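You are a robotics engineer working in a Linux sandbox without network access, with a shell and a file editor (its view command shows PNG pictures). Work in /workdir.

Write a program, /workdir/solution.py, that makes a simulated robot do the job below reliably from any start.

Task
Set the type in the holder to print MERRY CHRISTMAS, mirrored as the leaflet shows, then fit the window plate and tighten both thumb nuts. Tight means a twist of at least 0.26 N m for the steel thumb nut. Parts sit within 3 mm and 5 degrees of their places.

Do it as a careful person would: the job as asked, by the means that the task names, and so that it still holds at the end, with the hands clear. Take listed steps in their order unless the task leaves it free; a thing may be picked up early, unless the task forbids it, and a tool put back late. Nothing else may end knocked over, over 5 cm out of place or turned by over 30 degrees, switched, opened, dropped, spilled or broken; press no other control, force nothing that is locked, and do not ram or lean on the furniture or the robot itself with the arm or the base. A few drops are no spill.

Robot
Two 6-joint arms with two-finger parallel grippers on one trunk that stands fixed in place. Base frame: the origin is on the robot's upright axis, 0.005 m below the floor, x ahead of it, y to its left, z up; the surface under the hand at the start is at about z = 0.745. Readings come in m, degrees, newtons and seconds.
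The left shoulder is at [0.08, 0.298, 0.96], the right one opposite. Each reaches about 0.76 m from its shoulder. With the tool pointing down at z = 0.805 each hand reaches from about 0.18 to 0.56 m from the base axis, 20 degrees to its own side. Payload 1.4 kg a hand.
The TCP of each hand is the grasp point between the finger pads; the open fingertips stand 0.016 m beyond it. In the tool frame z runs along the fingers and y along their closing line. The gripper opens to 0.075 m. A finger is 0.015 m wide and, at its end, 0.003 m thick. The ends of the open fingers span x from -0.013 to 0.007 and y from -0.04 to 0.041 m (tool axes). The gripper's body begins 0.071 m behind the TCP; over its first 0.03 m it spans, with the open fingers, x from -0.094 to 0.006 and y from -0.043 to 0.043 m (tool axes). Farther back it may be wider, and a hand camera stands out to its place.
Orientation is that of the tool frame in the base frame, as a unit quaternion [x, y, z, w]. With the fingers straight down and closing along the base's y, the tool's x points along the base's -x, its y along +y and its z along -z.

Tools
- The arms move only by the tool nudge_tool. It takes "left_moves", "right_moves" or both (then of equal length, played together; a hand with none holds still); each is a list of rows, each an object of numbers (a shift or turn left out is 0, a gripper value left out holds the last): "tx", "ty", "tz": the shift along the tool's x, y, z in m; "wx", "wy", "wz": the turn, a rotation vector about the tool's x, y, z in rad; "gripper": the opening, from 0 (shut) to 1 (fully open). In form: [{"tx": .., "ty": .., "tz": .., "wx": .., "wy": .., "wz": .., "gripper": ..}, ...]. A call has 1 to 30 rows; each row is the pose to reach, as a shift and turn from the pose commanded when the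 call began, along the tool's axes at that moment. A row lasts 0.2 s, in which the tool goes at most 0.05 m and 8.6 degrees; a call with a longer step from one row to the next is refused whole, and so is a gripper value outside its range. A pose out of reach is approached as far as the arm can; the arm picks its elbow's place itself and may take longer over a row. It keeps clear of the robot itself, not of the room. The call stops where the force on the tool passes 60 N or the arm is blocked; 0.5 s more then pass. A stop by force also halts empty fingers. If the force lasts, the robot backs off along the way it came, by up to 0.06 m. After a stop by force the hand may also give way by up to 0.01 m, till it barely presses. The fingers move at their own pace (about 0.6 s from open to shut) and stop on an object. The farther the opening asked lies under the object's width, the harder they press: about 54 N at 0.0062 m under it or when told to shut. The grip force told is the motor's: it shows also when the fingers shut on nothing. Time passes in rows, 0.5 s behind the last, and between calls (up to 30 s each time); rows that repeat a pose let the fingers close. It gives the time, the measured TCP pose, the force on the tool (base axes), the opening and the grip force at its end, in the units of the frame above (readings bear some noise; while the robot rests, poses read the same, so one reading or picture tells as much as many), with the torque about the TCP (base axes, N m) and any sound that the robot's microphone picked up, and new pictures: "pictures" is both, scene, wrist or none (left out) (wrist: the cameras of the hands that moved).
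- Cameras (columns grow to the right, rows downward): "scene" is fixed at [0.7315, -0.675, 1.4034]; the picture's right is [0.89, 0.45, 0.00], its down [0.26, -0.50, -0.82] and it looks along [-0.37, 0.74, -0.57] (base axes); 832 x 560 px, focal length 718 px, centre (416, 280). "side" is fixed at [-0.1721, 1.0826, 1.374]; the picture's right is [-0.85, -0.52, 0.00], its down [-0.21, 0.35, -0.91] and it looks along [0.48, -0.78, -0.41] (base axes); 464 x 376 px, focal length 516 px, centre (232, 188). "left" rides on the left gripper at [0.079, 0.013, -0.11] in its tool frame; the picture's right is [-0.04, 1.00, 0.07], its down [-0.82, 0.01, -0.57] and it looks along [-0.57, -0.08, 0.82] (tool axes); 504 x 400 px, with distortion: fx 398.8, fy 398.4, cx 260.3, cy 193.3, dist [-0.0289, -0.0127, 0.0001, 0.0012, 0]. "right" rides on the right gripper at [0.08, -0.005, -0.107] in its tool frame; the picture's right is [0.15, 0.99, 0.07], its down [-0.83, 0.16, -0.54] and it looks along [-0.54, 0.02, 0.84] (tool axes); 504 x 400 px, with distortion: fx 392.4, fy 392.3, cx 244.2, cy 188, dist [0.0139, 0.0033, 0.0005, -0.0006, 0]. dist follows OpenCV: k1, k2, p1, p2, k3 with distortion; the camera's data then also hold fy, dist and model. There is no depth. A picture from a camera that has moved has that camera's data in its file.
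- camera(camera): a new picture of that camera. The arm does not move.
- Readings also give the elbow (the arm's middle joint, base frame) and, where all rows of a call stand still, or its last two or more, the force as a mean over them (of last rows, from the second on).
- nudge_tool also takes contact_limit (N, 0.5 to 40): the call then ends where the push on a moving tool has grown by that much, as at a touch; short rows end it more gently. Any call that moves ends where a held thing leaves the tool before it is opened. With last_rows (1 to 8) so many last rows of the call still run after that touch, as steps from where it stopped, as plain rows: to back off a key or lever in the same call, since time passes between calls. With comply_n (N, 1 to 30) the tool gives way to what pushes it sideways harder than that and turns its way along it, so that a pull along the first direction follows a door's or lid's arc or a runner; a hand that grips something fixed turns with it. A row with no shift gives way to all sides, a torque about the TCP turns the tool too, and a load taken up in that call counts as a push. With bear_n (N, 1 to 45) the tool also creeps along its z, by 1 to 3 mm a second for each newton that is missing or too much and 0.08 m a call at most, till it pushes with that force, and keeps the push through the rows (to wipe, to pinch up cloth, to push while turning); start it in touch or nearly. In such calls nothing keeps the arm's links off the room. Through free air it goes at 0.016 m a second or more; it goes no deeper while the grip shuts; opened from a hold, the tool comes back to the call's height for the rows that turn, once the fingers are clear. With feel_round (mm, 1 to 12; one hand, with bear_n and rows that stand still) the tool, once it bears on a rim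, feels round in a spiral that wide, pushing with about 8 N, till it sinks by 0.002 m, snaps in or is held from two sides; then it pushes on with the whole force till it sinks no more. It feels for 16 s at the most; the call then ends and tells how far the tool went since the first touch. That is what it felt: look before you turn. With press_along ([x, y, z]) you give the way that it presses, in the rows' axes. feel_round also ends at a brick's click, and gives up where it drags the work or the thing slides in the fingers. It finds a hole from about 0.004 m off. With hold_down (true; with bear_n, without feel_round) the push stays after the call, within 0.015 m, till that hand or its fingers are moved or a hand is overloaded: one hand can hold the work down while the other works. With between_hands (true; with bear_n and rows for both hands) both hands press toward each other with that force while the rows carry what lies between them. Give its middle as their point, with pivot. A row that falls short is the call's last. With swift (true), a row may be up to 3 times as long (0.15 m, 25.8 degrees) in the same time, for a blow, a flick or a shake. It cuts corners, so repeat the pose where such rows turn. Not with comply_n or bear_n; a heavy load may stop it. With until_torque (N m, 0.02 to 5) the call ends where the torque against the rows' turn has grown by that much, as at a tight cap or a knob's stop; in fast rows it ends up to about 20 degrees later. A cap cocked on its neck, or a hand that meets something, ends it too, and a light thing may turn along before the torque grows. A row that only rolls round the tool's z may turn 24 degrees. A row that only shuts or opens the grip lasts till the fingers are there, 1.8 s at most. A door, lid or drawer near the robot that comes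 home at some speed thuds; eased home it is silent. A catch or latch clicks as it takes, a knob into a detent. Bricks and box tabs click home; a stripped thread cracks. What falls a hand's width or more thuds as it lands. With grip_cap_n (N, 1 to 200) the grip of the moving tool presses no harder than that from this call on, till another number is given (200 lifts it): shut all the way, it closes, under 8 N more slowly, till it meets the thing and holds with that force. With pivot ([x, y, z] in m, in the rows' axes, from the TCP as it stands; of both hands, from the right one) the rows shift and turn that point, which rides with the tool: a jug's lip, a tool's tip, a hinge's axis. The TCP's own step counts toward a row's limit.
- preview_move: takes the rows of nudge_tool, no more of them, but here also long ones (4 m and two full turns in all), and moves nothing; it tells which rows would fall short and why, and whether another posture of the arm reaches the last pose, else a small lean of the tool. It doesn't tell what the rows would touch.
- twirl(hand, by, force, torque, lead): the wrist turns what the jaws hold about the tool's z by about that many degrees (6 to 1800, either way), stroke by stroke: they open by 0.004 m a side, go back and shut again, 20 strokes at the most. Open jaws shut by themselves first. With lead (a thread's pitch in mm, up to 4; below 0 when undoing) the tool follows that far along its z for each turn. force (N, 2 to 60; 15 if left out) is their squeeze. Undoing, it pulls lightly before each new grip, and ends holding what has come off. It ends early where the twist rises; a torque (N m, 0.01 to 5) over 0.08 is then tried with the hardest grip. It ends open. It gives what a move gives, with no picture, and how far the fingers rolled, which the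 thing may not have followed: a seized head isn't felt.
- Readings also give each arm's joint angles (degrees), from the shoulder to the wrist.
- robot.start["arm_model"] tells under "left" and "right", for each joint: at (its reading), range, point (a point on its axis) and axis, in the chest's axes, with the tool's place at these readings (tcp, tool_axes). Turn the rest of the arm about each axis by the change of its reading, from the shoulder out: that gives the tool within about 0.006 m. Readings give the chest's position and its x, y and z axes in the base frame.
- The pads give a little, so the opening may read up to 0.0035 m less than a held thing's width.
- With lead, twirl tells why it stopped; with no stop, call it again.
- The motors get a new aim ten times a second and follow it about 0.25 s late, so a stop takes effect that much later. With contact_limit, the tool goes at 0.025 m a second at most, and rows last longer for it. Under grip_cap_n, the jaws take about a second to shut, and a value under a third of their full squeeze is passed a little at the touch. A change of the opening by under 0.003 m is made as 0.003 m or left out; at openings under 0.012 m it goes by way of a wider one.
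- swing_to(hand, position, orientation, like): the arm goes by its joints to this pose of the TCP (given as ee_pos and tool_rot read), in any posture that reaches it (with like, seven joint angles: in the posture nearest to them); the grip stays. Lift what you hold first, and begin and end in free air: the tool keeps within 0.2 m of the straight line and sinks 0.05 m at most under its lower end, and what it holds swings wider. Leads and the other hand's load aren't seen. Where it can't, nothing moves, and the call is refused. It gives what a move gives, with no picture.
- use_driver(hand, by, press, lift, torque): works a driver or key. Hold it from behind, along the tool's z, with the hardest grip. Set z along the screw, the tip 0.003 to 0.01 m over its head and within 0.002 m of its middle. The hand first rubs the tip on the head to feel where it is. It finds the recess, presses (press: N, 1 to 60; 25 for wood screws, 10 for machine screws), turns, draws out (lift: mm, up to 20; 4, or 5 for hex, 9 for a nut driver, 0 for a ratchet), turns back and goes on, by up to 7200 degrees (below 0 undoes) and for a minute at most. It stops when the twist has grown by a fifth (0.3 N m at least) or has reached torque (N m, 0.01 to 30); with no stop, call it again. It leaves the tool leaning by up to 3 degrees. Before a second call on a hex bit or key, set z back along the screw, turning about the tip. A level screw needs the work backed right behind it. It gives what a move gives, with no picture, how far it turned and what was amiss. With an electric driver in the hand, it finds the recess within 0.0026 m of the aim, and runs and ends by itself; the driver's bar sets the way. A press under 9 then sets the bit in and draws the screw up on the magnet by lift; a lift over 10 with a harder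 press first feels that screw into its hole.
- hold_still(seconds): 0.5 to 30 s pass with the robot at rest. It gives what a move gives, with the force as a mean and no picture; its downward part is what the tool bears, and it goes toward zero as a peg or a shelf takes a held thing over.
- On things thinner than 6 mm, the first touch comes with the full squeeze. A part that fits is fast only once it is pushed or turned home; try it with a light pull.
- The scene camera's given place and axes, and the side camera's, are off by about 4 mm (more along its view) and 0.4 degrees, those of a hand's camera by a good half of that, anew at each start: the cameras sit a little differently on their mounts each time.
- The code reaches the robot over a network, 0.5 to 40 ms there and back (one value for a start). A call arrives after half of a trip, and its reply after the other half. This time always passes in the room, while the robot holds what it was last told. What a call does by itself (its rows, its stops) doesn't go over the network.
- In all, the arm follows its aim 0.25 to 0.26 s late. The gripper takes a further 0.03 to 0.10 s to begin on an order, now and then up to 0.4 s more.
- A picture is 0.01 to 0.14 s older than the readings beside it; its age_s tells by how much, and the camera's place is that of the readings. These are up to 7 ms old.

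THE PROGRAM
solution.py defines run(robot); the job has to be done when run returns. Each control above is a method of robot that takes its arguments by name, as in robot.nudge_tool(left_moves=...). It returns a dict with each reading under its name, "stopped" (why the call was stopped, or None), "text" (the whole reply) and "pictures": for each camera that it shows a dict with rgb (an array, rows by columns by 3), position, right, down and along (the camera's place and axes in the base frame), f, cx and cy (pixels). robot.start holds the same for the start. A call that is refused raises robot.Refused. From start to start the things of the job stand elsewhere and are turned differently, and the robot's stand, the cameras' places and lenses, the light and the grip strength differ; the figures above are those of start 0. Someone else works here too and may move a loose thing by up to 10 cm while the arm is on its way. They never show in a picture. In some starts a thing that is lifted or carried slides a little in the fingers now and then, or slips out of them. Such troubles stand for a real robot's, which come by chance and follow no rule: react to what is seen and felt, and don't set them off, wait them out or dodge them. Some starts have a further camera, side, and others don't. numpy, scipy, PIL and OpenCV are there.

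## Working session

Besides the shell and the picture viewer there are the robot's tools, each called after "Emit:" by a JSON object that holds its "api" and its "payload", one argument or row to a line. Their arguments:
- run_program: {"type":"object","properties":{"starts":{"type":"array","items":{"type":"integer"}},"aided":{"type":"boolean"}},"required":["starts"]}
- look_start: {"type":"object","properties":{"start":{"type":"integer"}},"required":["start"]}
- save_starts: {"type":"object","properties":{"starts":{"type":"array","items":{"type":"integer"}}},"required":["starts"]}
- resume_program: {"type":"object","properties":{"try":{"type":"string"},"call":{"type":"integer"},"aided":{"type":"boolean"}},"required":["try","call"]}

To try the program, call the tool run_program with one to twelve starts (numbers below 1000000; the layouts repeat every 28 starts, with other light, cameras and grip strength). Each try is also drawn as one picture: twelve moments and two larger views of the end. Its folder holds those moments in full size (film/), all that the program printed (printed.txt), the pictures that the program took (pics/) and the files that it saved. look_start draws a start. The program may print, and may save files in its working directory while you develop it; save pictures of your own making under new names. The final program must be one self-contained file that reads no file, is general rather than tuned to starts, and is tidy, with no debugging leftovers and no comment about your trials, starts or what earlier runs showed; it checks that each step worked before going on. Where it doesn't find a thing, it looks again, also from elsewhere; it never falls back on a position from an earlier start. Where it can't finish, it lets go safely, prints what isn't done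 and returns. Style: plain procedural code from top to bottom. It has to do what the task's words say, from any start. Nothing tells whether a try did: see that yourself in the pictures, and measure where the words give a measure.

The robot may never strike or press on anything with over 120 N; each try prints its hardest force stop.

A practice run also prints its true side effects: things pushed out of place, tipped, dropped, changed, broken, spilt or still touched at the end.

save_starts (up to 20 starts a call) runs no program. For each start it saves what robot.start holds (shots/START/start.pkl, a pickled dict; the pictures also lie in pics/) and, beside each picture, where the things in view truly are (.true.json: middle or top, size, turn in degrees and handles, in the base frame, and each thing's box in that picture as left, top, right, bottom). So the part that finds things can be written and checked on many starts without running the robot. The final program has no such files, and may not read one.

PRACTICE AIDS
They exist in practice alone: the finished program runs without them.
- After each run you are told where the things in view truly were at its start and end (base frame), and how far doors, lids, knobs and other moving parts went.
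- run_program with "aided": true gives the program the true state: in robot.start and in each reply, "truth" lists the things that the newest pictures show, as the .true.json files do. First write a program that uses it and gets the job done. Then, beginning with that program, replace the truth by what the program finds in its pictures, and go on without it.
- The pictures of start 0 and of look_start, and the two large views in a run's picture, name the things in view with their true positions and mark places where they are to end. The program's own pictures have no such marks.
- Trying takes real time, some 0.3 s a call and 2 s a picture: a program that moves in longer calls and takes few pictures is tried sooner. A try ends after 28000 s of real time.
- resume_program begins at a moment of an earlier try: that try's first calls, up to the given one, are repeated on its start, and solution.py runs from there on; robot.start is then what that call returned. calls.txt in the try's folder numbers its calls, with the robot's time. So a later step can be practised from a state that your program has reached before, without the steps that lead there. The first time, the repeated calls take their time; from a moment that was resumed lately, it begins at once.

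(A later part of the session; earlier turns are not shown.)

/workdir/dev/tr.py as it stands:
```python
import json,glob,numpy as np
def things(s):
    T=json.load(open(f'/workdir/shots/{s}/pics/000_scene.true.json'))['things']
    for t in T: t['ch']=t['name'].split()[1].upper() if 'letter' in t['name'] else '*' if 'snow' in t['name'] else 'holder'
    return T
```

Emit:
{"api": "run_program", "payload": {
  "starts": [0,2,5,6,10,12,14,18,20,24,25,27],
  "aided": true
}}

```text
start 0: the program ran to its end; ended at 480 s after 243 calls; force stops 0; side effects: none; picture: runs/030_start0/film.png
truly, at the start (base frame, m): wooden type holder middle [0.527, 0.102, 0.771], turned -88.0 degrees; snowflake type block middle [0.42, -0.08, 0.759], turned -87.0 degrees; letter m type block middle [0.528, 0.399, 0.767], turned -105.0 degrees; letter e type block middle [0.695, 0.358, 0.763], turned -103.0 degrees; letter r type block middle [0.44, 0.468, 0.763], turned -25.0 degrees; letter r type block middle [0.518, -0.101, 0.767], turned 28.0 degrees; letter y type block middle [0.417, 0.232, 0.767], turned 169.0 degrees; snowflake type block middle [0.449, 0.024, 0.767], turned -116.0 degrees; letter c type block middle [0.59, -0.167, 0.767], turned -131.0 degrees; letter h type block middle [0.491, -0.065, 0.767], turned -107.0 degrees; letter r type block middle [0.427, 0.077, 0.767], turned 3.0 degrees; letter i type block middle [0.362, 0.049, 0.759], turned 135.0 degrees; letter s type block middle [0.321, 0.115, 0.759], turned 134.0 degrees; letter t type block middle [0.383, -0.128, 0.759], turned -110.0 degrees; letter m type block middle [0.357, 0.361, 0.759], turned -171.0 degrees; letter a type block middle [0.678, -0.041, 0.767], turned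 6.0 degrees
truly, at the end (base frame, m): wooden type holder middle [0.527, 0.103, 0.771], turned -88.0 degrees; snowflake type block middle [0.42, -0.08, 0.759], turned -87.0 degrees; letter m type block middle [0.528, 0.4, 0.767], turned -104.0 degrees; letter e type block middle [0.437, 0.378, 0.767], turned -21.0 degrees; letter r type block middle [0.382, 0.479, 0.759], turned 0.0 degrees; letter r type block middle [0.518, -0.1, 0.767], turned 29.0 degrees; letter y type block middle [0.417, 0.233, 0.767], turned 170.0 degrees; snowflake type block middle [0.449, 0.024, 0.767], turned -115.0 degrees; letter c type block middle [0.59, -0.166, 0.767], turned -131.0 degrees; letter h type block middle [0.491, -0.064, 0.767], turned -107.0 degrees; letter r type block middle [0.427, 0.078, 0.767], turned 3.0 degrees; letter i type block middle [0.362, 0.049, 0.759], turned 135.0 degrees; letter s type block middle [0.321, 0.115, 0.759], turned 134.0 degrees; letter t type block middle [0.383, -0.128, 0.759], turned -110.0 degrees; letter m type block middle [0.357, 0.361, 0.759], turned -171.0 degrees; letter a type block middle [0.321, 0.202, 0.759], turned 59.0 degrees
16 2 nut r717 t1; A r670 t0; E r637 t28; R r415 t22;
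5 moves, left:  16 2
plate True 0.29
real 344 cpu 34 MB 263

start 2: the program ran to its end; ended at 525 s after 257 calls; force stops 0; side effects: none; picture: runs/030_start2/film.png
truly, at the start (base frame, m): wooden type holder middle [0.534, 0.074, 0.774], turned -94.0 degrees; snowflake type block middle [0.378, 0.43, 0.762], turned 29.0 degrees; letter m type block middle [0.332, -0.057, 0.762], turned -74.0 degrees; letter e type block middle [0.712, 0.269, 0.755], turned 3.0 degrees; letter r type block middle [0.581, 0.386, 0.769], turned 2.0 degrees; letter r type block middle [0.623, -0.065, 0.769], turned 177.0 degrees; letter y type block middle [0.345, 0.128, 0.762], turned -128.0 degrees; snowflake type block middle [0.344, 0.253, 0.755], turned -128.0 degrees; letter c type block middle [0.45, 0.046, 0.769], turned -168.0 degrees; letter h type block middle [0.337, -0.192, 0.762], turned 52.0 degrees; letter r type block middle [0.373, 0.03, 0.762], turned 76.0 degrees; letter i type block middle [0.362, -0.126, 0.762], turned -155.0 degrees; letter s type block middle [0.363, 0.222, 0.765], turned 91.0 degrees; letter t type block middle [0.568, -0.258, 0.755], turned -51.0 degrees; letter m type block middle [0.313, 0.309, 0.762], turned -30.0 degrees; letter a type block middle [0.42, 0.125, 0.769], turned 173.0 degrees
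truly, at the end (base frame, m): wooden type holder middle [0.534, 0.074, 0.774], turned -94.0 degrees; snowflake type block middle [0.378, 0.43, 0.762], turned 29.0 degrees; letter m type block middle [0.332, -0.057, 0.762], turned -74.0 degrees; letter e type block middle [0.447, 0.357, 0.763], turned 118.0 degrees; letter r type block middle [0.581, 0.386, 0.769], turned 2.0 degrees; letter r type block middle [0.4, -0.381, 0.762], turned 159.0 degrees; letter y type block middle [0.345, 0.128, 0.762], turned -128.0 degrees; snowflake type block middle [0.344, 0.253, 0.755], turned -128.0 degrees; letter c type block middle [0.45, 0.046, 0.769], turned -168.0 degrees; letter h type block middle [0.337, -0.192, 0.762], turned 52.0 degrees; letter r type block middle [0.373, 0.03, 0.762], turned 76.0 degrees; letter i type block middle [0.362, -0.126, 0.762], turned -155.0 degrees; letter s type block middle [0.328, 0.503, 0.762], turned 60.0 degrees; letter t type block middle [0.503, -0.182, 0.763], turned -122.0 degrees; letter m type block middle [0.313, 0.309, 0.762], turned -30.0 degrees; letter a type block middle [0.42, 0.125, 0.769], turned 173.0 degrees
17 2 S r726 t0; S r710 t0; block r648 t90; nut r647 t0; R r609 t0; block r509 t90; S r310 t22;
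7 moves, left: S r726 t0; 17 2
plate False 0.61
real 380 cpu 39 MB 252

start 5: the program ran to its end; ended at 548 s after 261 calls; force stops 0; side effects: none; picture: runs/030_start5/film.png
truly, at the start (base frame, m): wooden type holder middle [0.6, -0.038, 0.766], turned -76.0 degrees; snowflake type block middle [0.61, 0.182, 0.761], turned -76.0 degrees; letter m type block middle [0.439, -0.39, 0.754], turned -60.0 degrees; letter e type block middle [0.567, 0.272, 0.761], turned -81.0 degrees; letter r type block middle [0.457, 0.007, 0.761], turned -160.0 degrees; letter r type block middle [0.414, -0.153, 0.754], turned -21.0 degrees; letter y type block middle [0.473, -0.41, 0.748], turned -180.0 degrees; snowflake type block middle [0.481, 0.215, 0.761], turned 142.0 degrees; letter c type block middle [0.428, 0.28, 0.761], turned -127.0 degrees; letter h type block middle [0.698, -0.264, 0.761], turned -154.0 degrees; letter r type block middle [0.478, 0.315, 0.748], turned -26.0 degrees; letter i type block middle [0.353, -0.181, 0.754], turned -44.0 degrees; letter s type block middle [0.364, 0.12, 0.754], turned 33.0 degrees; letter t type block middle [0.699, -0.317, 0.761], turned 5.0 degrees; letter m type block middle [0.355, -0.023, 0.754], turned 150.0 degrees; letter a type block middle [0.512, -0.087, 0.761], turned -132.0 degrees
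truly, at the end (base frame, m): wooden type holder middle [0.6, -0.038, 0.766], turned -76.0 degrees; snowflake type block middle [0.61, 0.182, 0.761], turned -76.0 degrees; letter m type block middle [0.439, -0.39, 0.754], turned -60.0 degrees; letter e type block middle [0.567, 0.272, 0.761], turned -81.0 degrees; letter r type block middle [0.457, 0.007, 0.761], turned -160.0 degrees; letter r type block middle [0.414, -0.153, 0.754], turned -21.0 degrees; letter y type block middle [0.473, -0.41, 0.748], turned -180.0 degrees; snowflake type block middle [0.481, 0.215, 0.761], turned 142.0 degrees; letter c type block middle [0.428, 0.28, 0.761], turned -127.0 degrees; letter h type block middle [0.446, -0.3, 0.754], turned -180.0 degrees; letter r type block middle [0.478, 0.315, 0.748], turned -26.0 degrees; letter i type block middle [0.353, -0.181, 0.754], turned -44.0 degrees; letter s type block middle [0.364, 0.12, 0.754], turned 33.0 degrees; letter t type block middle [0.321, 0.199, 0.754], turned 61.0 degrees; letter m type block middle [0.355, -0.023, 0.754], turned 150.0 degrees; letter a type block middle [0.512, -0.087, 0.761], turned -132.0 degrees
16 2 nut r684 t0; H r634 t0; T r633 t0; nut r608 t0;
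4 moves, left:  16 2
plate True 0.48
real 379 cpu 32 MB 276

start 6: the program ran to its end; ended at 402 s after 210 calls; force stops 0; side effects: none; picture: runs/030_start6/film.png
truly, at the start (base frame, m): wooden type holder middle [0.537, -0.063, 0.766], turned -85.0 degrees; snowflake type block middle [0.347, -0.131, 0.754], turned 81.0 degrees; letter m type block middle [0.332, -0.066, 0.754], turned -136.0 degrees; letter e type block middle [0.555, 0.148, 0.762], turned -178.0 degrees; letter r type block middle [0.423, -0.058, 0.762], turned 123.0 degrees; letter r type block middle [0.431, 0.088, 0.762], turned -180.0 degrees; letter y type block middle [0.281, -0.241, 0.754], turned -29.0 degrees; snowflake type block middle [0.404, 0.241, 0.754], turned 156.0 degrees; letter c type block middle [0.478, 0.203, 0.762], turned -21.0 degrees; letter h type block middle [0.605, 0.23, 0.762], turned 78.0 degrees; letter r type block middle [0.591, -0.378, 0.762], turned 53.0 degrees; letter i type block middle [0.392, -0.254, 0.762], turned -74.0 degrees; letter s type block middle [0.459, -0.289, 0.762], turned 72.0 degrees; letter t type block middle [0.291, -0.146, 0.754], turned -88.0 degrees; letter m type block middle [0.418, -0.123, 0.762], turned 90.0 degrees; letter a type block middle [0.436, 0.008, 0.762], turned 110.0 degrees
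truly, at the end (base frame, m): wooden type holder middle [0.537, -0.063, 0.766], turned -85.0 degrees; snowflake type block middle [0.347, -0.131, 0.754], turned 81.0 degrees; letter m type block middle [0.332, -0.066, 0.754], turned -136.0 degrees; letter e type block middle [0.555, 0.148, 0.762], turned -178.0 degrees; letter r type block middle [0.423, -0.058, 0.762], turned 123.0 degrees; letter r type block middle [0.431, 0.088, 0.762], turned -180.0 degrees; letter y type block middle [0.281, -0.241, 0.754], turned -29.0 degrees; snowflake type block middle [0.404, 0.241, 0.754], turned 156.0 degrees; letter c type block middle [0.478, 0.203, 0.762], turned -21.0 degrees; letter h type block middle [0.605, 0.23, 0.762], turned 78.0 degrees; letter r type block middle [0.591, -0.378, 0.762], turned 53.0 degrees; letter i type block middle [0.392, -0.254, 0.762], turned -74.0 degrees; letter s type block middle [0.459, -0.289, 0.762], turned 72.0 degrees; letter t type block middle [0.291, -0.146, 0.754], turned -88.0 degrees; letter m type block middle [0.418, -0.123, 0.762], turned 90.0 degrees; letter a type block middle [0.436, 0.008, 0.762], turned 110.0 degrees
16 2 nut r690 t41;
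3 moves, left:  16 2
plate True 0.63
real 279 cpu 28 MB 277

start 10: the program ran to its end; ended at 538 s after 239 calls; force stops 0; side effects: none; picture: runs/030_start10/film.png
truly, at the start (base frame, m): wooden type holder middle [0.496, 0.056, 0.761], turned -66.0 degrees; snowflake type block middle [0.357, 0.175, 0.749], turned 120.0 degrees; letter m type block middle [0.402, -0.095, 0.749], turned 2.0 degrees; letter e type block middle [0.575, -0.215, 0.756], turned -4.0 degrees; letter r type block middle [0.409, 0.05, 0.756], turned 33.0 degrees; letter r type block middle [0.493, -0.174, 0.756], turned -151.0 degrees; letter y type block middle [0.356, -0.273, 0.749], turned 11.0 degrees; snowflake type block middle [0.282, 0.15, 0.749], turned 18.0 degrees; letter c type block middle [0.398, 0.275, 0.756], turned 171.0 degrees; letter h type block middle [0.556, -0.11, 0.756], turned 85.0 degrees; letter r type block middle [0.299, 0.043, 0.749], turned -49.0 degrees; letter i type block middle [0.376, -0.037, 0.749], turned 40.0 degrees; letter s type block middle [0.253, 0.202, 0.749], turned -125.0 degrees; letter t type block middle [0.363, 0.02, 0.749], turned -170.0 degrees; letter m type block middle [0.618, 0.344, 0.756], turned -62.0 degrees; letter a type block middle [0.473, -0.252, 0.756], turned -117.0 degrees
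truly, at the end (base frame, m): wooden type holder middle [0.496, 0.056, 0.761], turned -66.0 degrees; snowflake type block middle [0.357, 0.175, 0.749], turned 120.0 degrees; letter m type block middle [0.402, -0.095, 0.749], turned 2.0 degrees; letter e type block middle [0.575, -0.215, 0.756], turned -4.0 degrees; letter r type block middle [0.409, 0.05, 0.756], turned 33.0 degrees; letter r type block middle [0.493, -0.174, 0.756], turned -151.0 degrees; letter y type block middle [0.356, -0.273, 0.749], turned 11.0 degrees; snowflake type block middle [0.282, 0.15, 0.749], turned 18.0 degrees; letter c type block middle [0.403, 0.199, 0.756], turned 173.0 degrees; letter h type block middle [0.556, -0.11, 0.756], turned 85.0 degrees; letter r type block middle [0.299, 0.043, 0.749], turned -49.0 degrees; letter i type block middle [0.376, -0.037, 0.749], turned 40.0 degrees; letter s type block middle [0.253, 0.202, 0.749], turned -125.0 degrees; letter t type block middle [0.363, 0.02, 0.749], turned -170.0 degrees; letter m type block middle [0.618, 0.344, 0.756], turned -62.0 degrees; letter a type block middle [0.473, -0.252, 0.756], turned -117.0 degrees
16 2 nut r690 t1;
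1 moves, left:  16 2
plate True 0.36
real 366 cpu 31 MB 259

start 12: the program ran to its end; ended at 437 s after 203 calls; force stops 0; side effects: none; picture: runs/030_start12/film.png
truly, at the start (base frame, m): wooden type holder middle [0.497, -0.027, 0.772], turned -84.0 degrees; snowflake type block middle [0.346, 0.232, 0.76], turned 25.0 degrees; letter m type block middle [0.226, -0.195, 0.76], turned 175.0 degrees; letter e type block middle [0.486, 0.282, 0.768], turned -42.0 degrees; letter r type block middle [0.347, -0.046, 0.76], turned -70.0 degrees; letter r type block middle [0.304, -0.115, 0.76], turned 112.0 degrees; letter y type block middle [0.309, -0.206, 0.76], turned -34.0 degrees; snowflake type block middle [0.435, 0.25, 0.76], turned 7.0 degrees; letter c type block middle [0.427, -0.021, 0.768], turned 167.0 degrees; letter h type block middle [0.547, 0.225, 0.768], turned 178.0 degrees; letter r type block middle [0.728, 0.084, 0.768], turned 113.0 degrees; letter i type block middle [0.39, -0.157, 0.768], turned -116.0 degrees; letter s type block middle [0.629, 0.197, 0.768], turned -3.0 degrees; letter t type block middle [0.56, -0.199, 0.768], turned 158.0 degrees; letter m type block middle [0.385, 0.014, 0.76], turned -118.0 degrees; letter a type block middle [0.481, -0.379, 0.76], turned 30.0 degrees
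truly, at the end (base frame, m): wooden type holder middle [0.497, -0.027, 0.772], turned -84.0 degrees; snowflake type block middle [0.346, 0.232, 0.76], turned 25.0 degrees; letter m type block middle [0.387, -0.383, 0.76], turned 159.0 degrees; letter e type block middle [0.486, 0.282, 0.768], turned -42.0 degrees; letter r type block middle [0.347, -0.046, 0.76], turned -70.0 degrees; letter r type block middle [0.304, -0.115, 0.76], turned 112.0 degrees; letter y type block middle [0.309, -0.206, 0.76], turned -34.0 degrees; snowflake type block middle [0.435, 0.25, 0.76], turned 7.0 degrees; letter c type block middle [0.427, -0.021, 0.768], turned 167.0 degrees; letter h type block middle [0.547, 0.225, 0.768], turned 178.0 degrees; letter r type block middle [0.345, 0.496, 0.76], turned 102.0 degrees; letter i type block middle [0.39, -0.157, 0.768], turned -116.0 degrees; letter s type block middle [0.629, 0.197, 0.768], turned -3.0 degrees; letter t type block middle [0.56, -0.199, 0.768], turned 158.0 degrees; letter m type block middle [0.385, 0.014, 0.76], turned -118.0 degrees; letter a type block middle [0.481, -0.379, 0.76], turned 30.0 degrees
16 3 nut r717 t52; R r698 t0; M r195 t0;
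2 moves, left: nut r717 t52; 16 3
plate True 0.42
real 292 cpu 28 MB 250

start 14: the program ran to its end; ended at 463 s after 215 calls; force stops 0; side effects: none; picture: runs/030_start14/film.png
truly, at the start (base frame, m): wooden type holder middle [0.506, 0.086, 0.76], turned -90.0 degrees; snowflake type block middle [0.37, 0.353, 0.755], turned 28.0 degrees; letter m type block middle [0.456, -0.265, 0.741], turned -39.0 degrees; letter e type block middle [0.408, 0.281, 0.755], turned 122.0 degrees; letter r type block middle [0.391, 0.434, 0.748], turned 156.0 degrees; letter r type block middle [0.309, 0.222, 0.748], turned -150.0 degrees; letter y type block middle [0.321, -0.073, 0.748], turned 71.0 degrees; snowflake type block middle [0.518, 0.352, 0.755], turned 19.0 degrees; letter c type block middle [0.476, -0.159, 0.755], turned 25.0 degrees; letter h type block middle [0.508, 0.269, 0.755], turned -82.0 degrees; letter r type block middle [0.427, 0.111, 0.755], turned 173.0 degrees; letter i type block middle [0.376, 0.072, 0.755], turned -119.0 degrees; letter s type block middle [0.406, -0.054, 0.755], turned -48.0 degrees; letter t type block middle [0.395, 0.188, 0.755], turned 44.0 degrees; letter m type block middle [0.243, 0.219, 0.748], turned -110.0 degrees; letter a type block middle [0.627, -0.182, 0.755], turned 136.0 degrees
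truly, at the end (base frame, m): wooden type holder middle [0.502, 0.088, 0.76], turned -90.0 degrees; snowflake type block middle [0.37, 0.353, 0.755], turned 28.0 degrees; letter m type block middle [0.456, -0.265, 0.741], turned -39.0 degrees; letter e type block middle [0.408, 0.281, 0.755], turned 122.0 degrees; letter r type block middle [0.436, 0.474, 0.748], turned 153.0 degrees; letter r type block middle [0.309, 0.222, 0.748], turned -150.0 degrees; letter y type block middle [0.321, -0.073, 0.748], turned 71.0 degrees; snowflake type block middle [0.518, 0.352, 0.755], turned 19.0 degrees; letter c type block middle [0.476, -0.159, 0.755], turned 25.0 degrees; letter h type block middle [0.508, 0.269, 0.755], turned -82.0 degrees; letter r type block middle [0.427, 0.111, 0.755], turned 173.0 degrees; letter i type block middle [0.376, 0.072, 0.755], turned -119.0 degrees; letter s type block middle [0.406, -0.054, 0.755], turned -48.0 degrees; letter t type block middle [0.395, 0.188, 0.755], turned 44.0 degrees; letter m type block middle [0.325, 0.141, 0.748], turned -120.0 degrees; letter a type block middle [0.627, -0.182, 0.755], turned 136.0 degrees
16 2 block r711 t41; M r197 t0;
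2 moves, left:  16 2
real 334 cpu 34 MB 259

start 18: the program ran to its end; ended at 444 s after 224 calls; force stops 0; side effects: none; picture: runs/030_start18/film.png
truly, at the start (base frame, m): wooden type holder middle [0.587, -0.007, 0.757], turned -86.0 degrees; snowflake type block middle [0.426, 0.058, 0.745], turned -176.0 degrees; letter m type block middle [0.491, -0.215, 0.745], turned -153.0 degrees; letter e type block middle [0.516, -0.112, 0.753], turned 101.0 degrees; letter r type block middle [0.402, -0.076, 0.745], turned -113.0 degrees; letter r type block middle [0.495, 0.067, 0.753], turned -28.0 degrees; letter y type block middle [0.35, -0.271, 0.745], turned 70.0 degrees; snowflake type block middle [0.416, 0.208, 0.739], turned -19.0 degrees; letter c type block middle [0.574, 0.196, 0.753], turned -86.0 degrees; letter h type block middle [0.449, -0.34, 0.745], turned -128.0 degrees; letter r type block middle [0.463, 0.172, 0.753], turned -2.0 degrees; letter i type block middle [0.521, -0.277, 0.753], turned 48.0 degrees; letter s type block middle [0.345, 0.156, 0.745], turned -50.0 degrees; letter t type block middle [0.734, 0.172, 0.753], turned -122.0 degrees; letter m type block middle [0.732, -0.296, 0.753], turned -89.0 degrees; letter a type block middle [0.745, -0.219, 0.753], turned 157.0 degrees
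truly, at the end (base frame, m): wooden type holder middle [0.587, -0.007, 0.757], turned -86.0 degrees; snowflake type block middle [0.426, 0.058, 0.745], turned -176.0 degrees; letter m type block middle [0.491, -0.215, 0.745], turned -153.0 degrees; letter e type block middle [0.516, -0.112, 0.753], turned 101.0 degrees; letter r type block middle [0.402, -0.076, 0.745], turned -113.0 degrees; letter r type block middle [0.495, 0.067, 0.753], turned -28.0 degrees; letter y type block middle [0.35, -0.271, 0.745], turned 70.0 degrees; snowflake type block middle [0.416, 0.208, 0.739], turned -19.0 degrees; letter c type block middle [0.574, 0.196, 0.753], turned -86.0 degrees; letter h type block middle [0.449, -0.34, 0.745], turned -128.0 degrees; letter r type block middle [0.463, 0.172, 0.753], turned -2.0 degrees; letter i type block middle [0.521, -0.277, 0.753], turned 48.0 degrees; letter s type block middle [0.345, 0.156, 0.745], turned -50.0 degrees; letter t type block middle [0.322, -0.063, 0.745], turned -141.0 degrees; letter m type block middle [0.388, -0.5, 0.745], turned -180.0 degrees; letter a type block middle [0.427, -0.157, 0.745], turned -160.0 degrees
16 2 nut r724 t0; A r686 t0; T r685 t0; M r668 t0;
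3 moves, left: nut r724 t0; 16 2
plate True 0.51
real 334 cpu 36 MB 273

start 20: the program ran to its end; ended at 557 s after 273 calls; force stops 0; side effects: none; picture: runs/030_start20/film.png
truly, at the start (base frame, m): wooden type holder middle [0.566, -0.152, 0.77], turned -98.0 degrees; snowflake type block middle [0.417, 0.015, 0.752], turned -14.0 degrees; letter m type block middle [0.392, -0.256, 0.754], turned -112.0 degrees; letter e type block middle [0.672, 0.092, 0.766], turned -110.0 degrees; letter r type block middle [0.36, 0.149, 0.758], turned 80.0 degrees; letter r type block middle [0.399, -0.491, 0.758], turned -139.0 degrees; letter y type block middle [0.535, -0.338, 0.766], turned -153.0 degrees; snowflake type block middle [0.44, 0.152, 0.758], turned -95.0 degrees; letter c type block middle [0.462, -0.095, 0.766], turned 103.0 degrees; letter h type block middle [0.479, -0.389, 0.766], turned 5.0 degrees; letter r type block middle [0.534, 0.163, 0.766], turned 158.0 degrees; letter i type block middle [0.349, -0.143, 0.758], turned 148.0 degrees; letter s type block middle [0.394, -0.038, 0.758], turned 163.0 degrees; letter t type block middle [0.392, -0.203, 0.758], turned 23.0 degrees; letter m type block middle [0.657, -0.426, 0.766], turned -169.0 degrees; letter a type block middle [0.745, 0.128, 0.766], turned 34.0 degrees
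truly, at the end (base frame, m): wooden type holder middle [0.566, -0.152, 0.77], turned -98.0 degrees; snowflake type block middle [0.417, 0.015, 0.752], turned -14.0 degrees; letter m type block middle [0.341, -0.225, 0.754], turned -119.0 degrees; letter e type block middle [0.345, 0.059, 0.758], turned -140.0 degrees; letter r type block middle [0.36, 0.149, 0.758], turned 80.0 degrees; letter r type block middle [0.399, -0.491, 0.758], turned -139.0 degrees; letter y type block middle [0.535, -0.338, 0.766], turned -153.0 degrees; snowflake type block middle [0.44, 0.152, 0.758], turned -95.0 degrees; letter c type block middle [0.462, -0.095, 0.766], turned 103.0 degrees; letter h type block middle [0.479, -0.389, 0.766], turned 5.0 degrees; letter r type block middle [0.534, 0.163, 0.766], turned 158.0 degrees; letter i type block middle [0.349, -0.143, 0.758], turned 148.0 degrees; letter s type block middle [0.394, -0.038, 0.758], turned 163.0 degrees; letter t type block middle [0.392, -0.203, 0.758], turned 23.0 degrees; letter m type block middle [0.392, -0.339, 0.758], turned -174.0 degrees; letter a type block middle [0.442, 0.243, 0.758], turned 17.0 degrees
15 2 nut r728 t1; A r704 t0; E r644 t0; M r608 t0;
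3 moves, left: nut r728 t1; 15 2
plate True 0.27
real 381 cpu 33 MB 286

start 24: the program ran to its end; ended at 460 s after 219 calls; force stops 0; side effects: none; picture: runs/030_start24/film.png
truly, at the start (base frame, m): wooden type holder middle [0.517, -0.001, 0.766], turned -97.0 degrees; snowflake type block middle [0.585, 0.161, 0.761], turned -39.0 degrees; letter m type block middle [0.357, 0.083, 0.754], turned 35.0 degrees; letter e type block middle [0.621, -0.291, 0.761], turned 119.0 degrees; letter r type block middle [0.394, 0.048, 0.747], turned 29.0 degrees; letter r type block middle [0.406, -0.383, 0.75], turned -19.0 degrees; letter y type block middle [0.355, -0.355, 0.754], turned -36.0 degrees; snowflake type block middle [0.77, 0.216, 0.761], turned -41.0 degrees; letter c type block middle [0.489, 0.268, 0.761], turned 72.0 degrees; letter h type block middle [0.442, -0.177, 0.761], turned 4.0 degrees; letter r type block middle [0.441, -0.002, 0.761], turned -15.0 degrees; letter i type block middle [0.591, 0.245, 0.761], turned -16.0 degrees; letter s type block middle [0.361, -0.249, 0.761], turned 167.0 degrees; letter t type block middle [0.486, -0.24, 0.761], turned 147.0 degrees; letter m type block middle [0.494, 0.358, 0.754], turned 79.0 degrees; letter a type block middle [0.458, 0.16, 0.761], turned -175.0 degrees
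truly, at the end (base frame, m): wooden type holder middle [0.517, -0.001, 0.766], turned -97.0 degrees; snowflake type block middle [0.585, 0.161, 0.761], turned -39.0 degrees; letter m type block middle [0.357, 0.083, 0.754], turned 35.0 degrees; letter e type block middle [0.621, -0.291, 0.761], turned 119.0 degrees; letter r type block middle [0.394, 0.048, 0.747], turned 29.0 degrees; letter r type block middle [0.406, -0.383, 0.75], turned -19.0 degrees; letter y type block middle [0.355, -0.355, 0.754], turned -36.0 degrees; snowflake type block middle [0.322, -0.078, 0.747], turned 61.0 degrees; letter c type block middle [0.489, 0.268, 0.761], turned 72.0 degrees; letter h type block middle [0.442, -0.177, 0.761], turned 4.0 degrees; letter r type block middle [0.441, -0.002, 0.761], turned -15.0 degrees; letter i type block middle [0.32, 0.179, 0.754], turned 40.0 degrees; letter s type block middle [0.361, -0.249, 0.761], turned 167.0 degrees; letter t type block middle [0.486, -0.24, 0.761], turned 147.0 degrees; letter m type block middle [0.494, 0.358, 0.754], turned 79.0 degrees; letter a type block middle [0.458, 0.16, 0.761], turned -175.0 degrees
16 2 * r712 t0; nut r690 t1;
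3 moves, left:  16 2
plate True 0.34
real 327 cpu 30 MB 263

start 25: the program ran to its end; ended at 451 s after 226 calls; force stops 0; side effects: none; picture: runs/030_start25/film.png
truly, at the start (base frame, m): wooden type holder middle [0.467, -0.178, 0.775], turned -85.0 degrees; snowflake type block middle [0.631, 0.061, 0.771], turned 137.0 degrees; letter m type block middle [0.248, -0.256, 0.764], turned -37.0 degrees; letter e type block middle [0.634, -0.024, 0.771], turned -131.0 degrees; letter r type block middle [0.45, 0.186, 0.764], turned 157.0 degrees; letter r type block middle [0.316, -0.239, 0.764], turned 62.0 degrees; letter y type block middle [0.194, -0.414, 0.764], turned 32.0 degrees; snowflake type block middle [0.38, 0.131, 0.758], turned -166.0 degrees; letter c type block middle [0.403, -0.006, 0.771], turned 19.0 degrees; letter h type block middle [0.547, -0.419, 0.771], turned -103.0 degrees; letter r type block middle [0.378, 0.189, 0.764], turned 82.0 degrees; letter i type block middle [0.343, -0.172, 0.764], turned -128.0 degrees; letter s type block middle [0.33, -0.069, 0.764], turned 109.0 degrees; letter t type block middle [0.336, -0.289, 0.764], turned 175.0 degrees; letter m type block middle [0.361, -0.052, 0.758], turned -53.0 degrees; letter a type block middle [0.364, -0.467, 0.771], turned -73.0 degrees
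truly, at the end (base frame, m): wooden type holder middle [0.467, -0.178, 0.775], turned -85.0 degrees; snowflake type block middle [0.449, 0.281, 0.764], turned 179.0 degrees; letter m type block middle [0.323, 0.042, 0.764], turned -40.0 degrees; letter e type block middle [0.445, -0.421, 0.771], turned 159.0 degrees; letter r type block middle [0.45, 0.186, 0.764], turned 157.0 degrees; letter r type block middle [0.316, -0.239, 0.764], turned 62.0 degrees; letter y type block middle [0.262, -0.501, 0.764], turned 84.0 degrees; snowflake type block middle [0.38, 0.131, 0.758], turned -166.0 degrees; letter c type block middle [0.403, -0.006, 0.771], turned 19.0 degrees; letter h type block middle [0.547, -0.419, 0.771], turned -103.0 degrees; letter r type block middle [0.378, 0.189, 0.764], turned 82.0 degrees; letter i type block middle [0.343, -0.172, 0.764], turned -128.0 degrees; letter s type block middle [0.33, -0.069, 0.764], turned 109.0 degrees; letter t type block middle [0.248, -0.314, 0.764], turned 174.0 degrees; letter m type block middle [0.361, -0.052, 0.758], turned -53.0 degrees; letter a type block middle [0.364, -0.467, 0.771], turned -73.0 degrees
16 2 E r632 t0; * r615 t0; S r604 t0; M r191 t0; Y r173 t0;
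5 moves, left:  16 2
real 326 cpu 29 MB 231

start 27: the program ran to its end; ended at 520 s after 249 calls; force stops 0; side effects: none; picture: runs/030_start27/film.png
truly, at the start (base frame, m): wooden type holder middle [0.495, 0.003, 0.759], turned -93.0 degrees; snowflake type block middle [0.297, 0.107, 0.747], turned 123.0 degrees; letter m type block middle [0.398, 0.048, 0.754], turned 64.0 degrees; letter e type block middle [0.392, -0.296, 0.754], turned -88.0 degrees; letter r type block middle [0.403, -0.243, 0.754], turned 104.0 degrees; letter r type block middle [0.307, 0.049, 0.747], turned 19.0 degrees; letter y type block middle [0.317, -0.116, 0.747], turned -63.0 degrees; snowflake type block middle [0.422, 0.014, 0.754], turned 102.0 degrees; letter c type block middle [0.402, 0.187, 0.754], turned 114.0 degrees; letter h type block middle [0.562, -0.3, 0.754], turned -171.0 degrees; letter r type block middle [0.251, 0.037, 0.747], turned -28.0 degrees; letter i type block middle [0.211, -0.083, 0.747], turned -152.0 degrees; letter s type block middle [0.469, 0.178, 0.754], turned 139.0 degrees; letter t type block middle [0.592, 0.316, 0.754], turned 89.0 degrees; letter m type block middle [0.576, 0.158, 0.754], turned 88.0 degrees; letter a type block middle [0.403, 0.102, 0.754], turned -96.0 degrees
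truly, at the end (base frame, m): wooden type holder middle [0.495, 0.003, 0.759], turned -93.0 degrees; snowflake type block middle [0.297, 0.107, 0.747], turned 123.0 degrees; letter m type block middle [0.398, 0.048, 0.754], turned 64.0 degrees; letter e type block middle [0.392, -0.296, 0.754], turned -88.0 degrees; letter r type block middle [0.403, -0.243, 0.754], turned 104.0 degrees; letter r type block middle [0.307, 0.049, 0.747], turned 19.0 degrees; letter y type block middle [0.317, -0.116, 0.747], turned -63.0 degrees; snowflake type block middle [0.422, 0.014, 0.754], turned 102.0 degrees; letter c type block middle [0.402, 0.187, 0.754], turned 114.0 degrees; letter h type block middle [0.562, -0.3, 0.754], turned -171.0 degrees; letter r type block middle [0.251, 0.037, 0.747], turned -28.0 degrees; letter i type block middle [0.37, -0.424, 0.747], turned 160.0 degrees; letter s type block middle [0.469, 0.178, 0.754], turned 139.0 degrees; letter t type block middle [0.592, 0.316, 0.754], turned 89.0 degrees; letter m type block middle [0.576, 0.158, 0.754], turned 88.0 degrees; letter a type block middle [0.403, 0.102, 0.754], turned -96.0 degrees
16 2 nut r645 t10; block r639 t99; I r265 t0;
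2 moves, left: block r639 t99; 16 2
plate True 0.63
real 335 cpu 31 MB 263
```

```bash
cd /workdir; wc -l src/*; ls dev; cat dev/r3.py; cat dev/g.sh; cat dev/lib.py
```

```text
    55 src/a_head.py
   150 src/b_geometry.py
   237 src/c_motion.py
   217 src/d_vision.py
   136 src/e_shapes.py
   133 src/f_calibrate.py
   266 src/g_recognise.py
   142 src/h_survey.py
   164 src/i_plan.py
   191 src/j_handle.py
   152 src/k_arrange.py
   213 src/l_type.py
   151 src/m_plate.py
   249 src/n_nuts.py
    37 src/o_run.py
  2493 total
G0.pkl
G18.pkl
G2.pkl
G21.pkl
G24.pkl
G7.pkl
O0.pkl
O15.pkl
O2.pkl
O21.pkl
O24.pkl
O5.pkl
P0.pkl
P18.pkl
P2.pkl
P21.pkl
P24.pkl
P7.pkl
b1.py
b2.py
b3.py
b4.py
b5.py
body.pkl
build.py
e1.py
e2.py
e3.py
e4.py
e5.py
e6.py
e7.py
e8.py
e9.py
ed.py
f1.py
f2.py
f3.py
f4.py
f5.py
f6.py
f7.py
f8.py
f9.py
fr.py
g.sh
g1.py
g10.py
g11.py
g12.py
g13.py
g14.py
g15.py
g16.py
g2.py
g3.py
g4.py
g5.py
g6.py
g7.py
g8.py
g9.py
glyphs.pkl
gridfit.py
h1.py
h2.py
h3.py
h4.py
jt.py
kin.py
lib.py
logwrap.py
m1.py
mock.py
mont.py
names.py
pics.py
plot.py
r1.py
r2.py
r3.py
show.sh
t1.py
t2.py
t3.py
t4.py
t5.py
t6.py
t7.py
t8.py
t9.py
tr.py
def run(robot):
    wake(robot);find_parts();mark('found')
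    rad=lambda t:min(norm((middle_of(t)-SHOULDER[h])[:2]) for h in HANDS)
    hard=lambda:sorted([t for t in loose_things() if rad(t)>0.6 or rad(t)<0.2 or middle_of(t)[0]<0.215 or 0.3<t['pose'][2,2]<0.99 or t['pose'][2,2]<0.3 and rad(t)>0.5],key=lambda t:-rad(t))
    say=lambda:' '.join('%s r%.0f t%.0f;'%(t['sign'] or t['kind'],rad(t)/MM,np.arccos(min(t['pose'][2,2],1))/DEG) for t in hard())
    print(len(things_of('block')),len(things_of('nut')),say());n=0
    while hard() and n<10 and make_ready(hard()): n+=1
    print(n,'moves, left:',say(),len(things_of('block')),len(things_of('nut')))
    if rad(world['plate'])>0.6: print('plate',make_ready([world['plate']]),round(rad(world['plate']),2))
#!/bin/bash
# g.sh run from to pattern [width]
awk -v a=$2 -v b=$3 '{if(match($0,/^\[[0-9]+\]/))n=substr($0,2,RLENGTH-2)+0; if(n>=a&&n<=b)print}' /workdir/runs/$1/dbg.txt | grep -E "$4" | sed -E 's/np.float64//g;s/array//g;s/([1-9][0-9]*\.[0-9])[0-9]+/\1/g;s/([0-9]{3})\.[0-9]*/\1/g;s/(0\.[0-9]{2})[0-9]+/\1/g;s/\[ +/[/g;s/ +\]/]/g' | tr -s ' ' | cut -c1-${5:-160}
import os;os.environ['OMP_NUM_THREADS']=os.environ['OPENBLAS_NUM_THREADS']='1'
import glob,sys,pickle,time
for _f in sorted(glob.glob('/workdir/src/*.py')): exec(compile(open(_f).read(),_f,'exec'))
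from plot import panel,grid
from tr import things
np.set_printoptions(precision=2,suppress=True,linewidth=170)
def oldviews(s):
    import gridfit
    M,log=gridfit.load(f'/workdir/runs/007_start{s}/log.pkl');P=pickle.load(open(f'/workdir/dev/P{s}.pkl','rb'));V=[]
    for i,(t,R) in P.items():
        v=view_of(log[i]['pictures'][log[i]['h']],pose_of(t,R));v['hand']=log[i]['h'];v['log']=log[i];V.append(v)
    return V
def draw(view,items,zoom=2,centre=None,half=None,gain=1.3):
    im=view['rgb'];o=np.zeros(2)
    if centre is not None:
        c=project(view,np.array(centre,float)).round();o=c-half;im=cv2.getRectSubPix(im.astype(np.uint8),(2*half+1,2*half+1),tuple(map(float,c)))
    im=cv2.convertScaleAbs(cv2.resize(im,None,fx=zoom,fy=zoom,interpolation=cv2.INTER_CUBIC).clip(0,255),alpha=gain)[...,::-1].copy()
    for k,(sh,pose,*cov) in enumerate(items):
        e=in_sight(view,sh,pose,*cov)
        for p in (project(view,apply(pose,e[:,:3]))-o+.5)*zoom-.5: cv2.circle(im,tuple((p*16).round().astype(int).tolist()),14,[(0,255,0),(255,0,255),(0,255,255),(255,255,0)][k%4],-1,cv2.LINE_AA,4)
    return im
class Log:
    """replay of a run's log"""
    def __init__(s,run):
        if not os.path.isdir(f'/workdir/runs/{run}'): run=os.path.basename(sorted(glob.glob(f'/workdir/runs/*_start{run}'))[-1])
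        s.run=run;s.start,s.calls,s.state=pickle.load(open(f'/workdir/runs/{run}/log.pkl','rb'))
    def pic(s,i):
        (h,p),=s.calls[i][2]['pictures'].items();return h,dict(p,rgb=s.dec(p['rgb']))
    def dec(s,b): return cv2.imdecode(np.fromfile(f'/workdir/runs/{s.run}/pics.bin',np.uint8,b[1],offset=b[0]) if isinstance(b,tuple) else b,1)
    def restore(s,i):
        a,w=pickle.loads(s.state[i]);arms.update(a);world.update(w)
def dbg(*a): print(*['%.3g'%x if isinstance(x,(float,np.floating)) else x for x in a])
def mark(*a): pass
class Stub:
    def __init__(s,L): s.L=L;s.start=dict(L.start,pictures={k:dict(p,rgb=L.dec(p['rgb'])) for k,p in L.start['pictures'].items()})
    def swing_to(s,**k): return s.start
    hold_still=nudge_tool=swing_to
    def camera(s,camera): return {'pictures':dict([s.L.pic(s.i)])}
def views(L,lo=0,hi=10**9):
    R=world['robot']=Stub(L)
    for i,(n,k,r) in enumerate(L.calls[:hi]):
        if i<lo-12 or isinstance(r,str): continue
        if 'left_ee_pos' in r: take_readings(r)
        if n=='camera' and i>=lo and k['camera'] in HANDS: R.i=i;yield dict(look(k['camera']),i=i)
def truth(s):
    """true things in the calibrated frame (start state)"""
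    T=things(s);H=T[0];u=H['size'][0]/260;Z=world['holder']['pose']@inv(shift(*H['centre'][:2],H['foot_top_z'][0]+19.5*u)@spin(2,H['yaw']*DEG))
    for t in T: t['pose']=Z@shift(*t['centre'][:2],t['foot_top_z'][0])@spin(2,t['yaw']*DEG);t['mid']=apply(Z,t['centre'])
    return T[1:]
def at(run,pat,n=0):
    import re
    return int([l for l in open(f'/workdir/runs/{run}/dbg.txt') if re.search(pat,l)][n].split(']')[0][1:])
def survey_views(L):
    L.restore(min(L.state));return list(views(L,at(L.run,'calibrated right'),at(L.run,'busy')))
```

```bash
cd /workdir; cat src/a_head.py src/h_survey.py
```

```text
"""Set the type MERRY CHRISTMAS in its holder, fit the window plate and tighten both thumb nuts."""
import contextlib
import functools
import itertools

import cv2
import numpy as np
from numpy.lib.stride_tricks import sliding_window_view
from numpy.linalg import inv, norm
from scipy.optimize import least_squares
from scipy.spatial.transform import Rotation

MM, DEG = 0.001, np.pi / 180

# The far and the near row, each from the robot's right to its left, as the leaflet shows them. * is a snowflake.
ROWS = ("*MERRY*", "CHRISTMAS")
# The twist of a tight nut, the most that the wrist's friction adds to its reading, and the reading to aim for, in N m.
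TIGHT, ROLL_FRICTION, FIRM = 0.26, 0.2, 0.58

# The robot. Both arms are reckoned with the same joint signs, from an upright upper arm and a level forearm.
HANDS = ("left", "right")
OTHER = {"left": "right", "right": "left"}
SIDE = {"left": 1, "right": -1}
SHOULDER = {hand: np.array([0.06, 0.3 * SIDE[hand], 0.96]) for hand in HANDS}
JOINT_AXES = (2, 1, 1, 1, 0, 2)
LINKS = np.array([[0.02, 0, 0], [0, 0, 0.264], [0.245, 0, 0.06], [0, 0, -0.074], [0, 0, 0], [-0.044, 0, -0.1663]])
JOINT_RANGE = np.array([[-140, -86, -74, -176, -86, -116], [140, 116, 83, -4, 86, 116]]) * DEG
LINK_MASS = (0, 1.3, 1.0, 0.45, 0.4, 0.6)
LINK_CENTRE = np.array([[0, 0, 0], [0, 0, 0.13], [0.12, 0, 0.03], [0.04, 0, -0.074], [0, 0, -0.035], [0, 0, -0.076]])
SAG = np.array([0, 0.06, -0.03, 0.55, 0.75, 0]) * DEG
PLAY = np.array([0.14, 0.04, 0.02, 0.02, 0.04, 0.06]) * DEG
LAG = np.array([0.1, 0.1, 0.07, 0.26, 0.27, 0.26])
FRICTION = np.array([0.6, 0.55, 0.55, 0.87, 0.93, 0.9]) * DEG
LOAD_FRICTION = np.array([0, 0.12, 0.1, 0, 0, 0]) * DEG
DROOP = np.array([0, -0.029, -0.025, 0, 0, 0]) * DEG
STIFFNESS = np.array([70, 60, 70, 5, 5, 5])
ERROR_SPREAD = np.r_[0.003, 0.003, 0.012, np.array([0.2, 0.3, 0.6, 0.3, 0.4, 0.6, 4, 3, 4]) * DEG, [0.25] * 6]
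MOUNT_SPREAD = np.repeat((0.002, 0.25 * DEG), 3)
FULL_OPENING, GAPE = 0.075, 0.014
TIP, PADS = np.array([0, 0, 0.016]), np.array([-0.002, 0, 0.016])
WEIGHTS = {"block": 0.06, "nut": 0.4, "plate": 1.3}

# The work is reckoned in a frame in which the mat's top has this height; each arm is calibrated to that frame.
MAT_TOP = 0.748
TABLE_TOP = MAT_TOP - 0.008
TRAVEL_HEIGHT = MAT_TOP + 0.09

arms = {}
world = {}


class Unfinished(Exception):
    """A step of the job could not be done."""


# ---------------------------------------------------------------- surveying the table

def covering_poses(targets, distance, times):
    """Tool poses of each hand from which every target point is seen so many times."""
    options = []
    for hand in HANDS:
        arm = arms[hand]
        free = cv2.erode(past_fingers(hand, FULL_OPENING), np.ones((33, 33)))
        own = targets[targets[:, 1] * SIDE[hand] > -0.05]
        for aim in own[::1 + len(own) // 60]:
            for pose in viewpoints(hand, aim, [distance], np.arange(0, 31, 10) * DEG, np.arange(-90, 91, 45) * DEG)[0]:
                camera = pose @ arm["camera"]
                lines = camera[:3, 3] - targets
                shown = (sample(free, project(dict(arm["optics"], pose=camera), targets)) > 0.99) \
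                    & (norm(lines, axis=1) < np.minimum(1.3 * distance, 1.6 * lines[:, 2]))
                if pose[0, 3] < world["back"] - 0.13:
                    options.append((hand, pose, camera[:3, 3], shown))
    chosen, need = {hand: [] for hand in HANDS}, np.full(len(targets), times)
    while options:
        hand, pose, eye, shown = max(options, key=lambda option: (need[option[3]] ** 2).sum())
        if (need[shown] ** 2).sum() < 1 + len(targets) / 100:
            break
        chosen[hand].append(pose)
        need = np.maximum(need - shown, 0)
        options = [option for option in options if norm(option[2] - eye) > 0.05]
    return chosen


def tour(hand, poses):
    """Take a picture from each of the poses, the nearest first."""
    poses = list(poses)
    while poses:
        work_with(hand)
        poses.sort(key=lambda pose: -norm(offset(pose, tool(hand)) * np.repeat((3, 1), 3)))
        travel(hand, poses.pop(), FULL_OPENING)
        yield look(hand)


def close_views(points, count, hand=None):
    """Pictures of a place, or of several points, from near by: the first from above, the others from other sides."""
    points = np.atleast_2d(points)
    place = points.mean(0)
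    hand = hand or ("left" if place[1] > 0 else "right")
    poses, _ = viewpoints(hand, place, (0.2, 0.24, 0.28), np.arange(-10, 41, 10) * DEG, np.arange(-150, 151, 15) * DEG)
    poses = poses[leaflet_room(hand_places(hand, poses, FULL_OPENING)).min(1) > 0.02]
    if not len(poses):
        return []
    cameras, free = poses @ arms[hand]["camera"], cv2.erode(past_fingers(hand, FULL_OPENING), np.ones((21, 21)))
    shown = np.array([sample(free, project(dict(arms[hand]["optics"], pose=camera), points)).mean() for camera in cameras])
    lines = cameras[:, :3, 3] - place
    distance = norm(lines, axis=1)
    lines /= distance[:, None]
    quality = lines[:, 2] - 2 * distance + 2 * shown
    chosen = [quality.argmax()]
    while len(chosen) < count:
        chosen.append((quality + norm(lines[:, None] - lines[chosen], axis=2).min(1).clip(0, 0.6)).argmax())
    return list(tour(hand, poses[chosen]))


def things_of(kind):
    return [thing for thing in world["things"] if thing["kind"] == kind]


def seated_things():
    return [thing for thing in world["things"] if "seat" in thing]


def loose_things(kinds=("block", "nut")):
    return [thing for thing in world["things"] if thing["kind"] in kinds and "seat" not in thing]


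def forget(thing):
    world["things"] = [other for other in world["things"] if other is not thing]


def all_found():
    sure = [thing["kind"] for thing in world["things"] if "seat" in thing or thing.get("merit", 0) > 0.52]
    return sure.count("block") >= len("".join(ROWS)) and sure.count("nut") >= 2


def look_closely(place):
    """Add the unknown block or nut at a place to the known things. Tells whether there is one."""
    views = close_views(place, 3)
    thing = views and identify(views, place, 0.028)
    dbg("  inspected", place / MM, thing and (thing["kind"], thing["sign"], thing["merit"], middle_of(thing) / MM, np.arccos(thing["pose"][2, 2].clip(-1, 1)) / DEG))
    world["things"] += [thing] if thing else []
    return bool(thing)


def search(views, low, high):
    """Add the things between two corners to the known ones, looking closer where the views leave doubt."""
    for _ in range(2 if open_slots() else 0):
        for place in unexplained_places(views, low, high):
            block, sure = standing_block(best_views(views, place, 3), place, 0.016)
            world["things"] += [block] if sure else []
    for place in unexplained_places(views, low, high)[:14]:
        if not all_found() and all(box_distances(place, thing) > 0.008 for thing in world["things"]):
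            look_closely(place)


def views_of_area(low, high):
    targets = level_grid(low, high, MAT_TOP + 0.01, 0.04).reshape(-1, 3)
    poses = covering_poses(targets, 0.31, 2)
    return [view for hand in HANDS[::-1] for view in tour(hand, poses[hand])]


def find_again(thing):
    """Look for a block, a nut or the plate that is not as expected: first where it should be, then round about."""
    place = middle_of(thing) * [1, 1, 0] + [0, 0, MAT_TOP + 0.012]
    reach = 0.12 + thing["shape"]["radius"]
    low, high = np.maximum(place[:2] - reach, (0.18, -0.6)), np.minimum(place[:2] + reach, (0.85, 0.6))
    if thing["kind"] == "plate":
        thing.update(find_plate(views_of_area(low, high)))
        return
    forget(thing)
    dbg("  again")
    if not look_closely(place):
        search(views_of_area(low, high), low, high)


def find_all_again():
    """Forget where the loose blocks and nuts are, and look over the whole table for them."""
    dbg("FIND ALL AGAIN")
    world["searches"] += 1
    if world["searches"] > 4:
        raise Unfinished("not every part could be found and reached")
    for thing in loose_things():
        forget(thing)
    search(views_of_area((0.18, -0.56), (world["back"] + 0.03, 0.561)), (0.16, -0.6), (0.85, 0.6))


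def survey():
    """Look over the whole table and note where everything lies."""
    world["back"] = world["holder"]["pose"][0, 3] + 0.19
    world["holder"] = thing_of("holder", world["holder"]["pose"])
    views = views_of_area((0.18, -0.52), (world["back"] + 0.03, 0.521))
    find_mat(views)
    world["plate"] = find_plate(views)
    world["things"] = [world["holder"], world["plate"], thing_of("battens", world["plate"]["pose"])]
    search(views, (0.16, -0.56), (0.85, 0.56))
```

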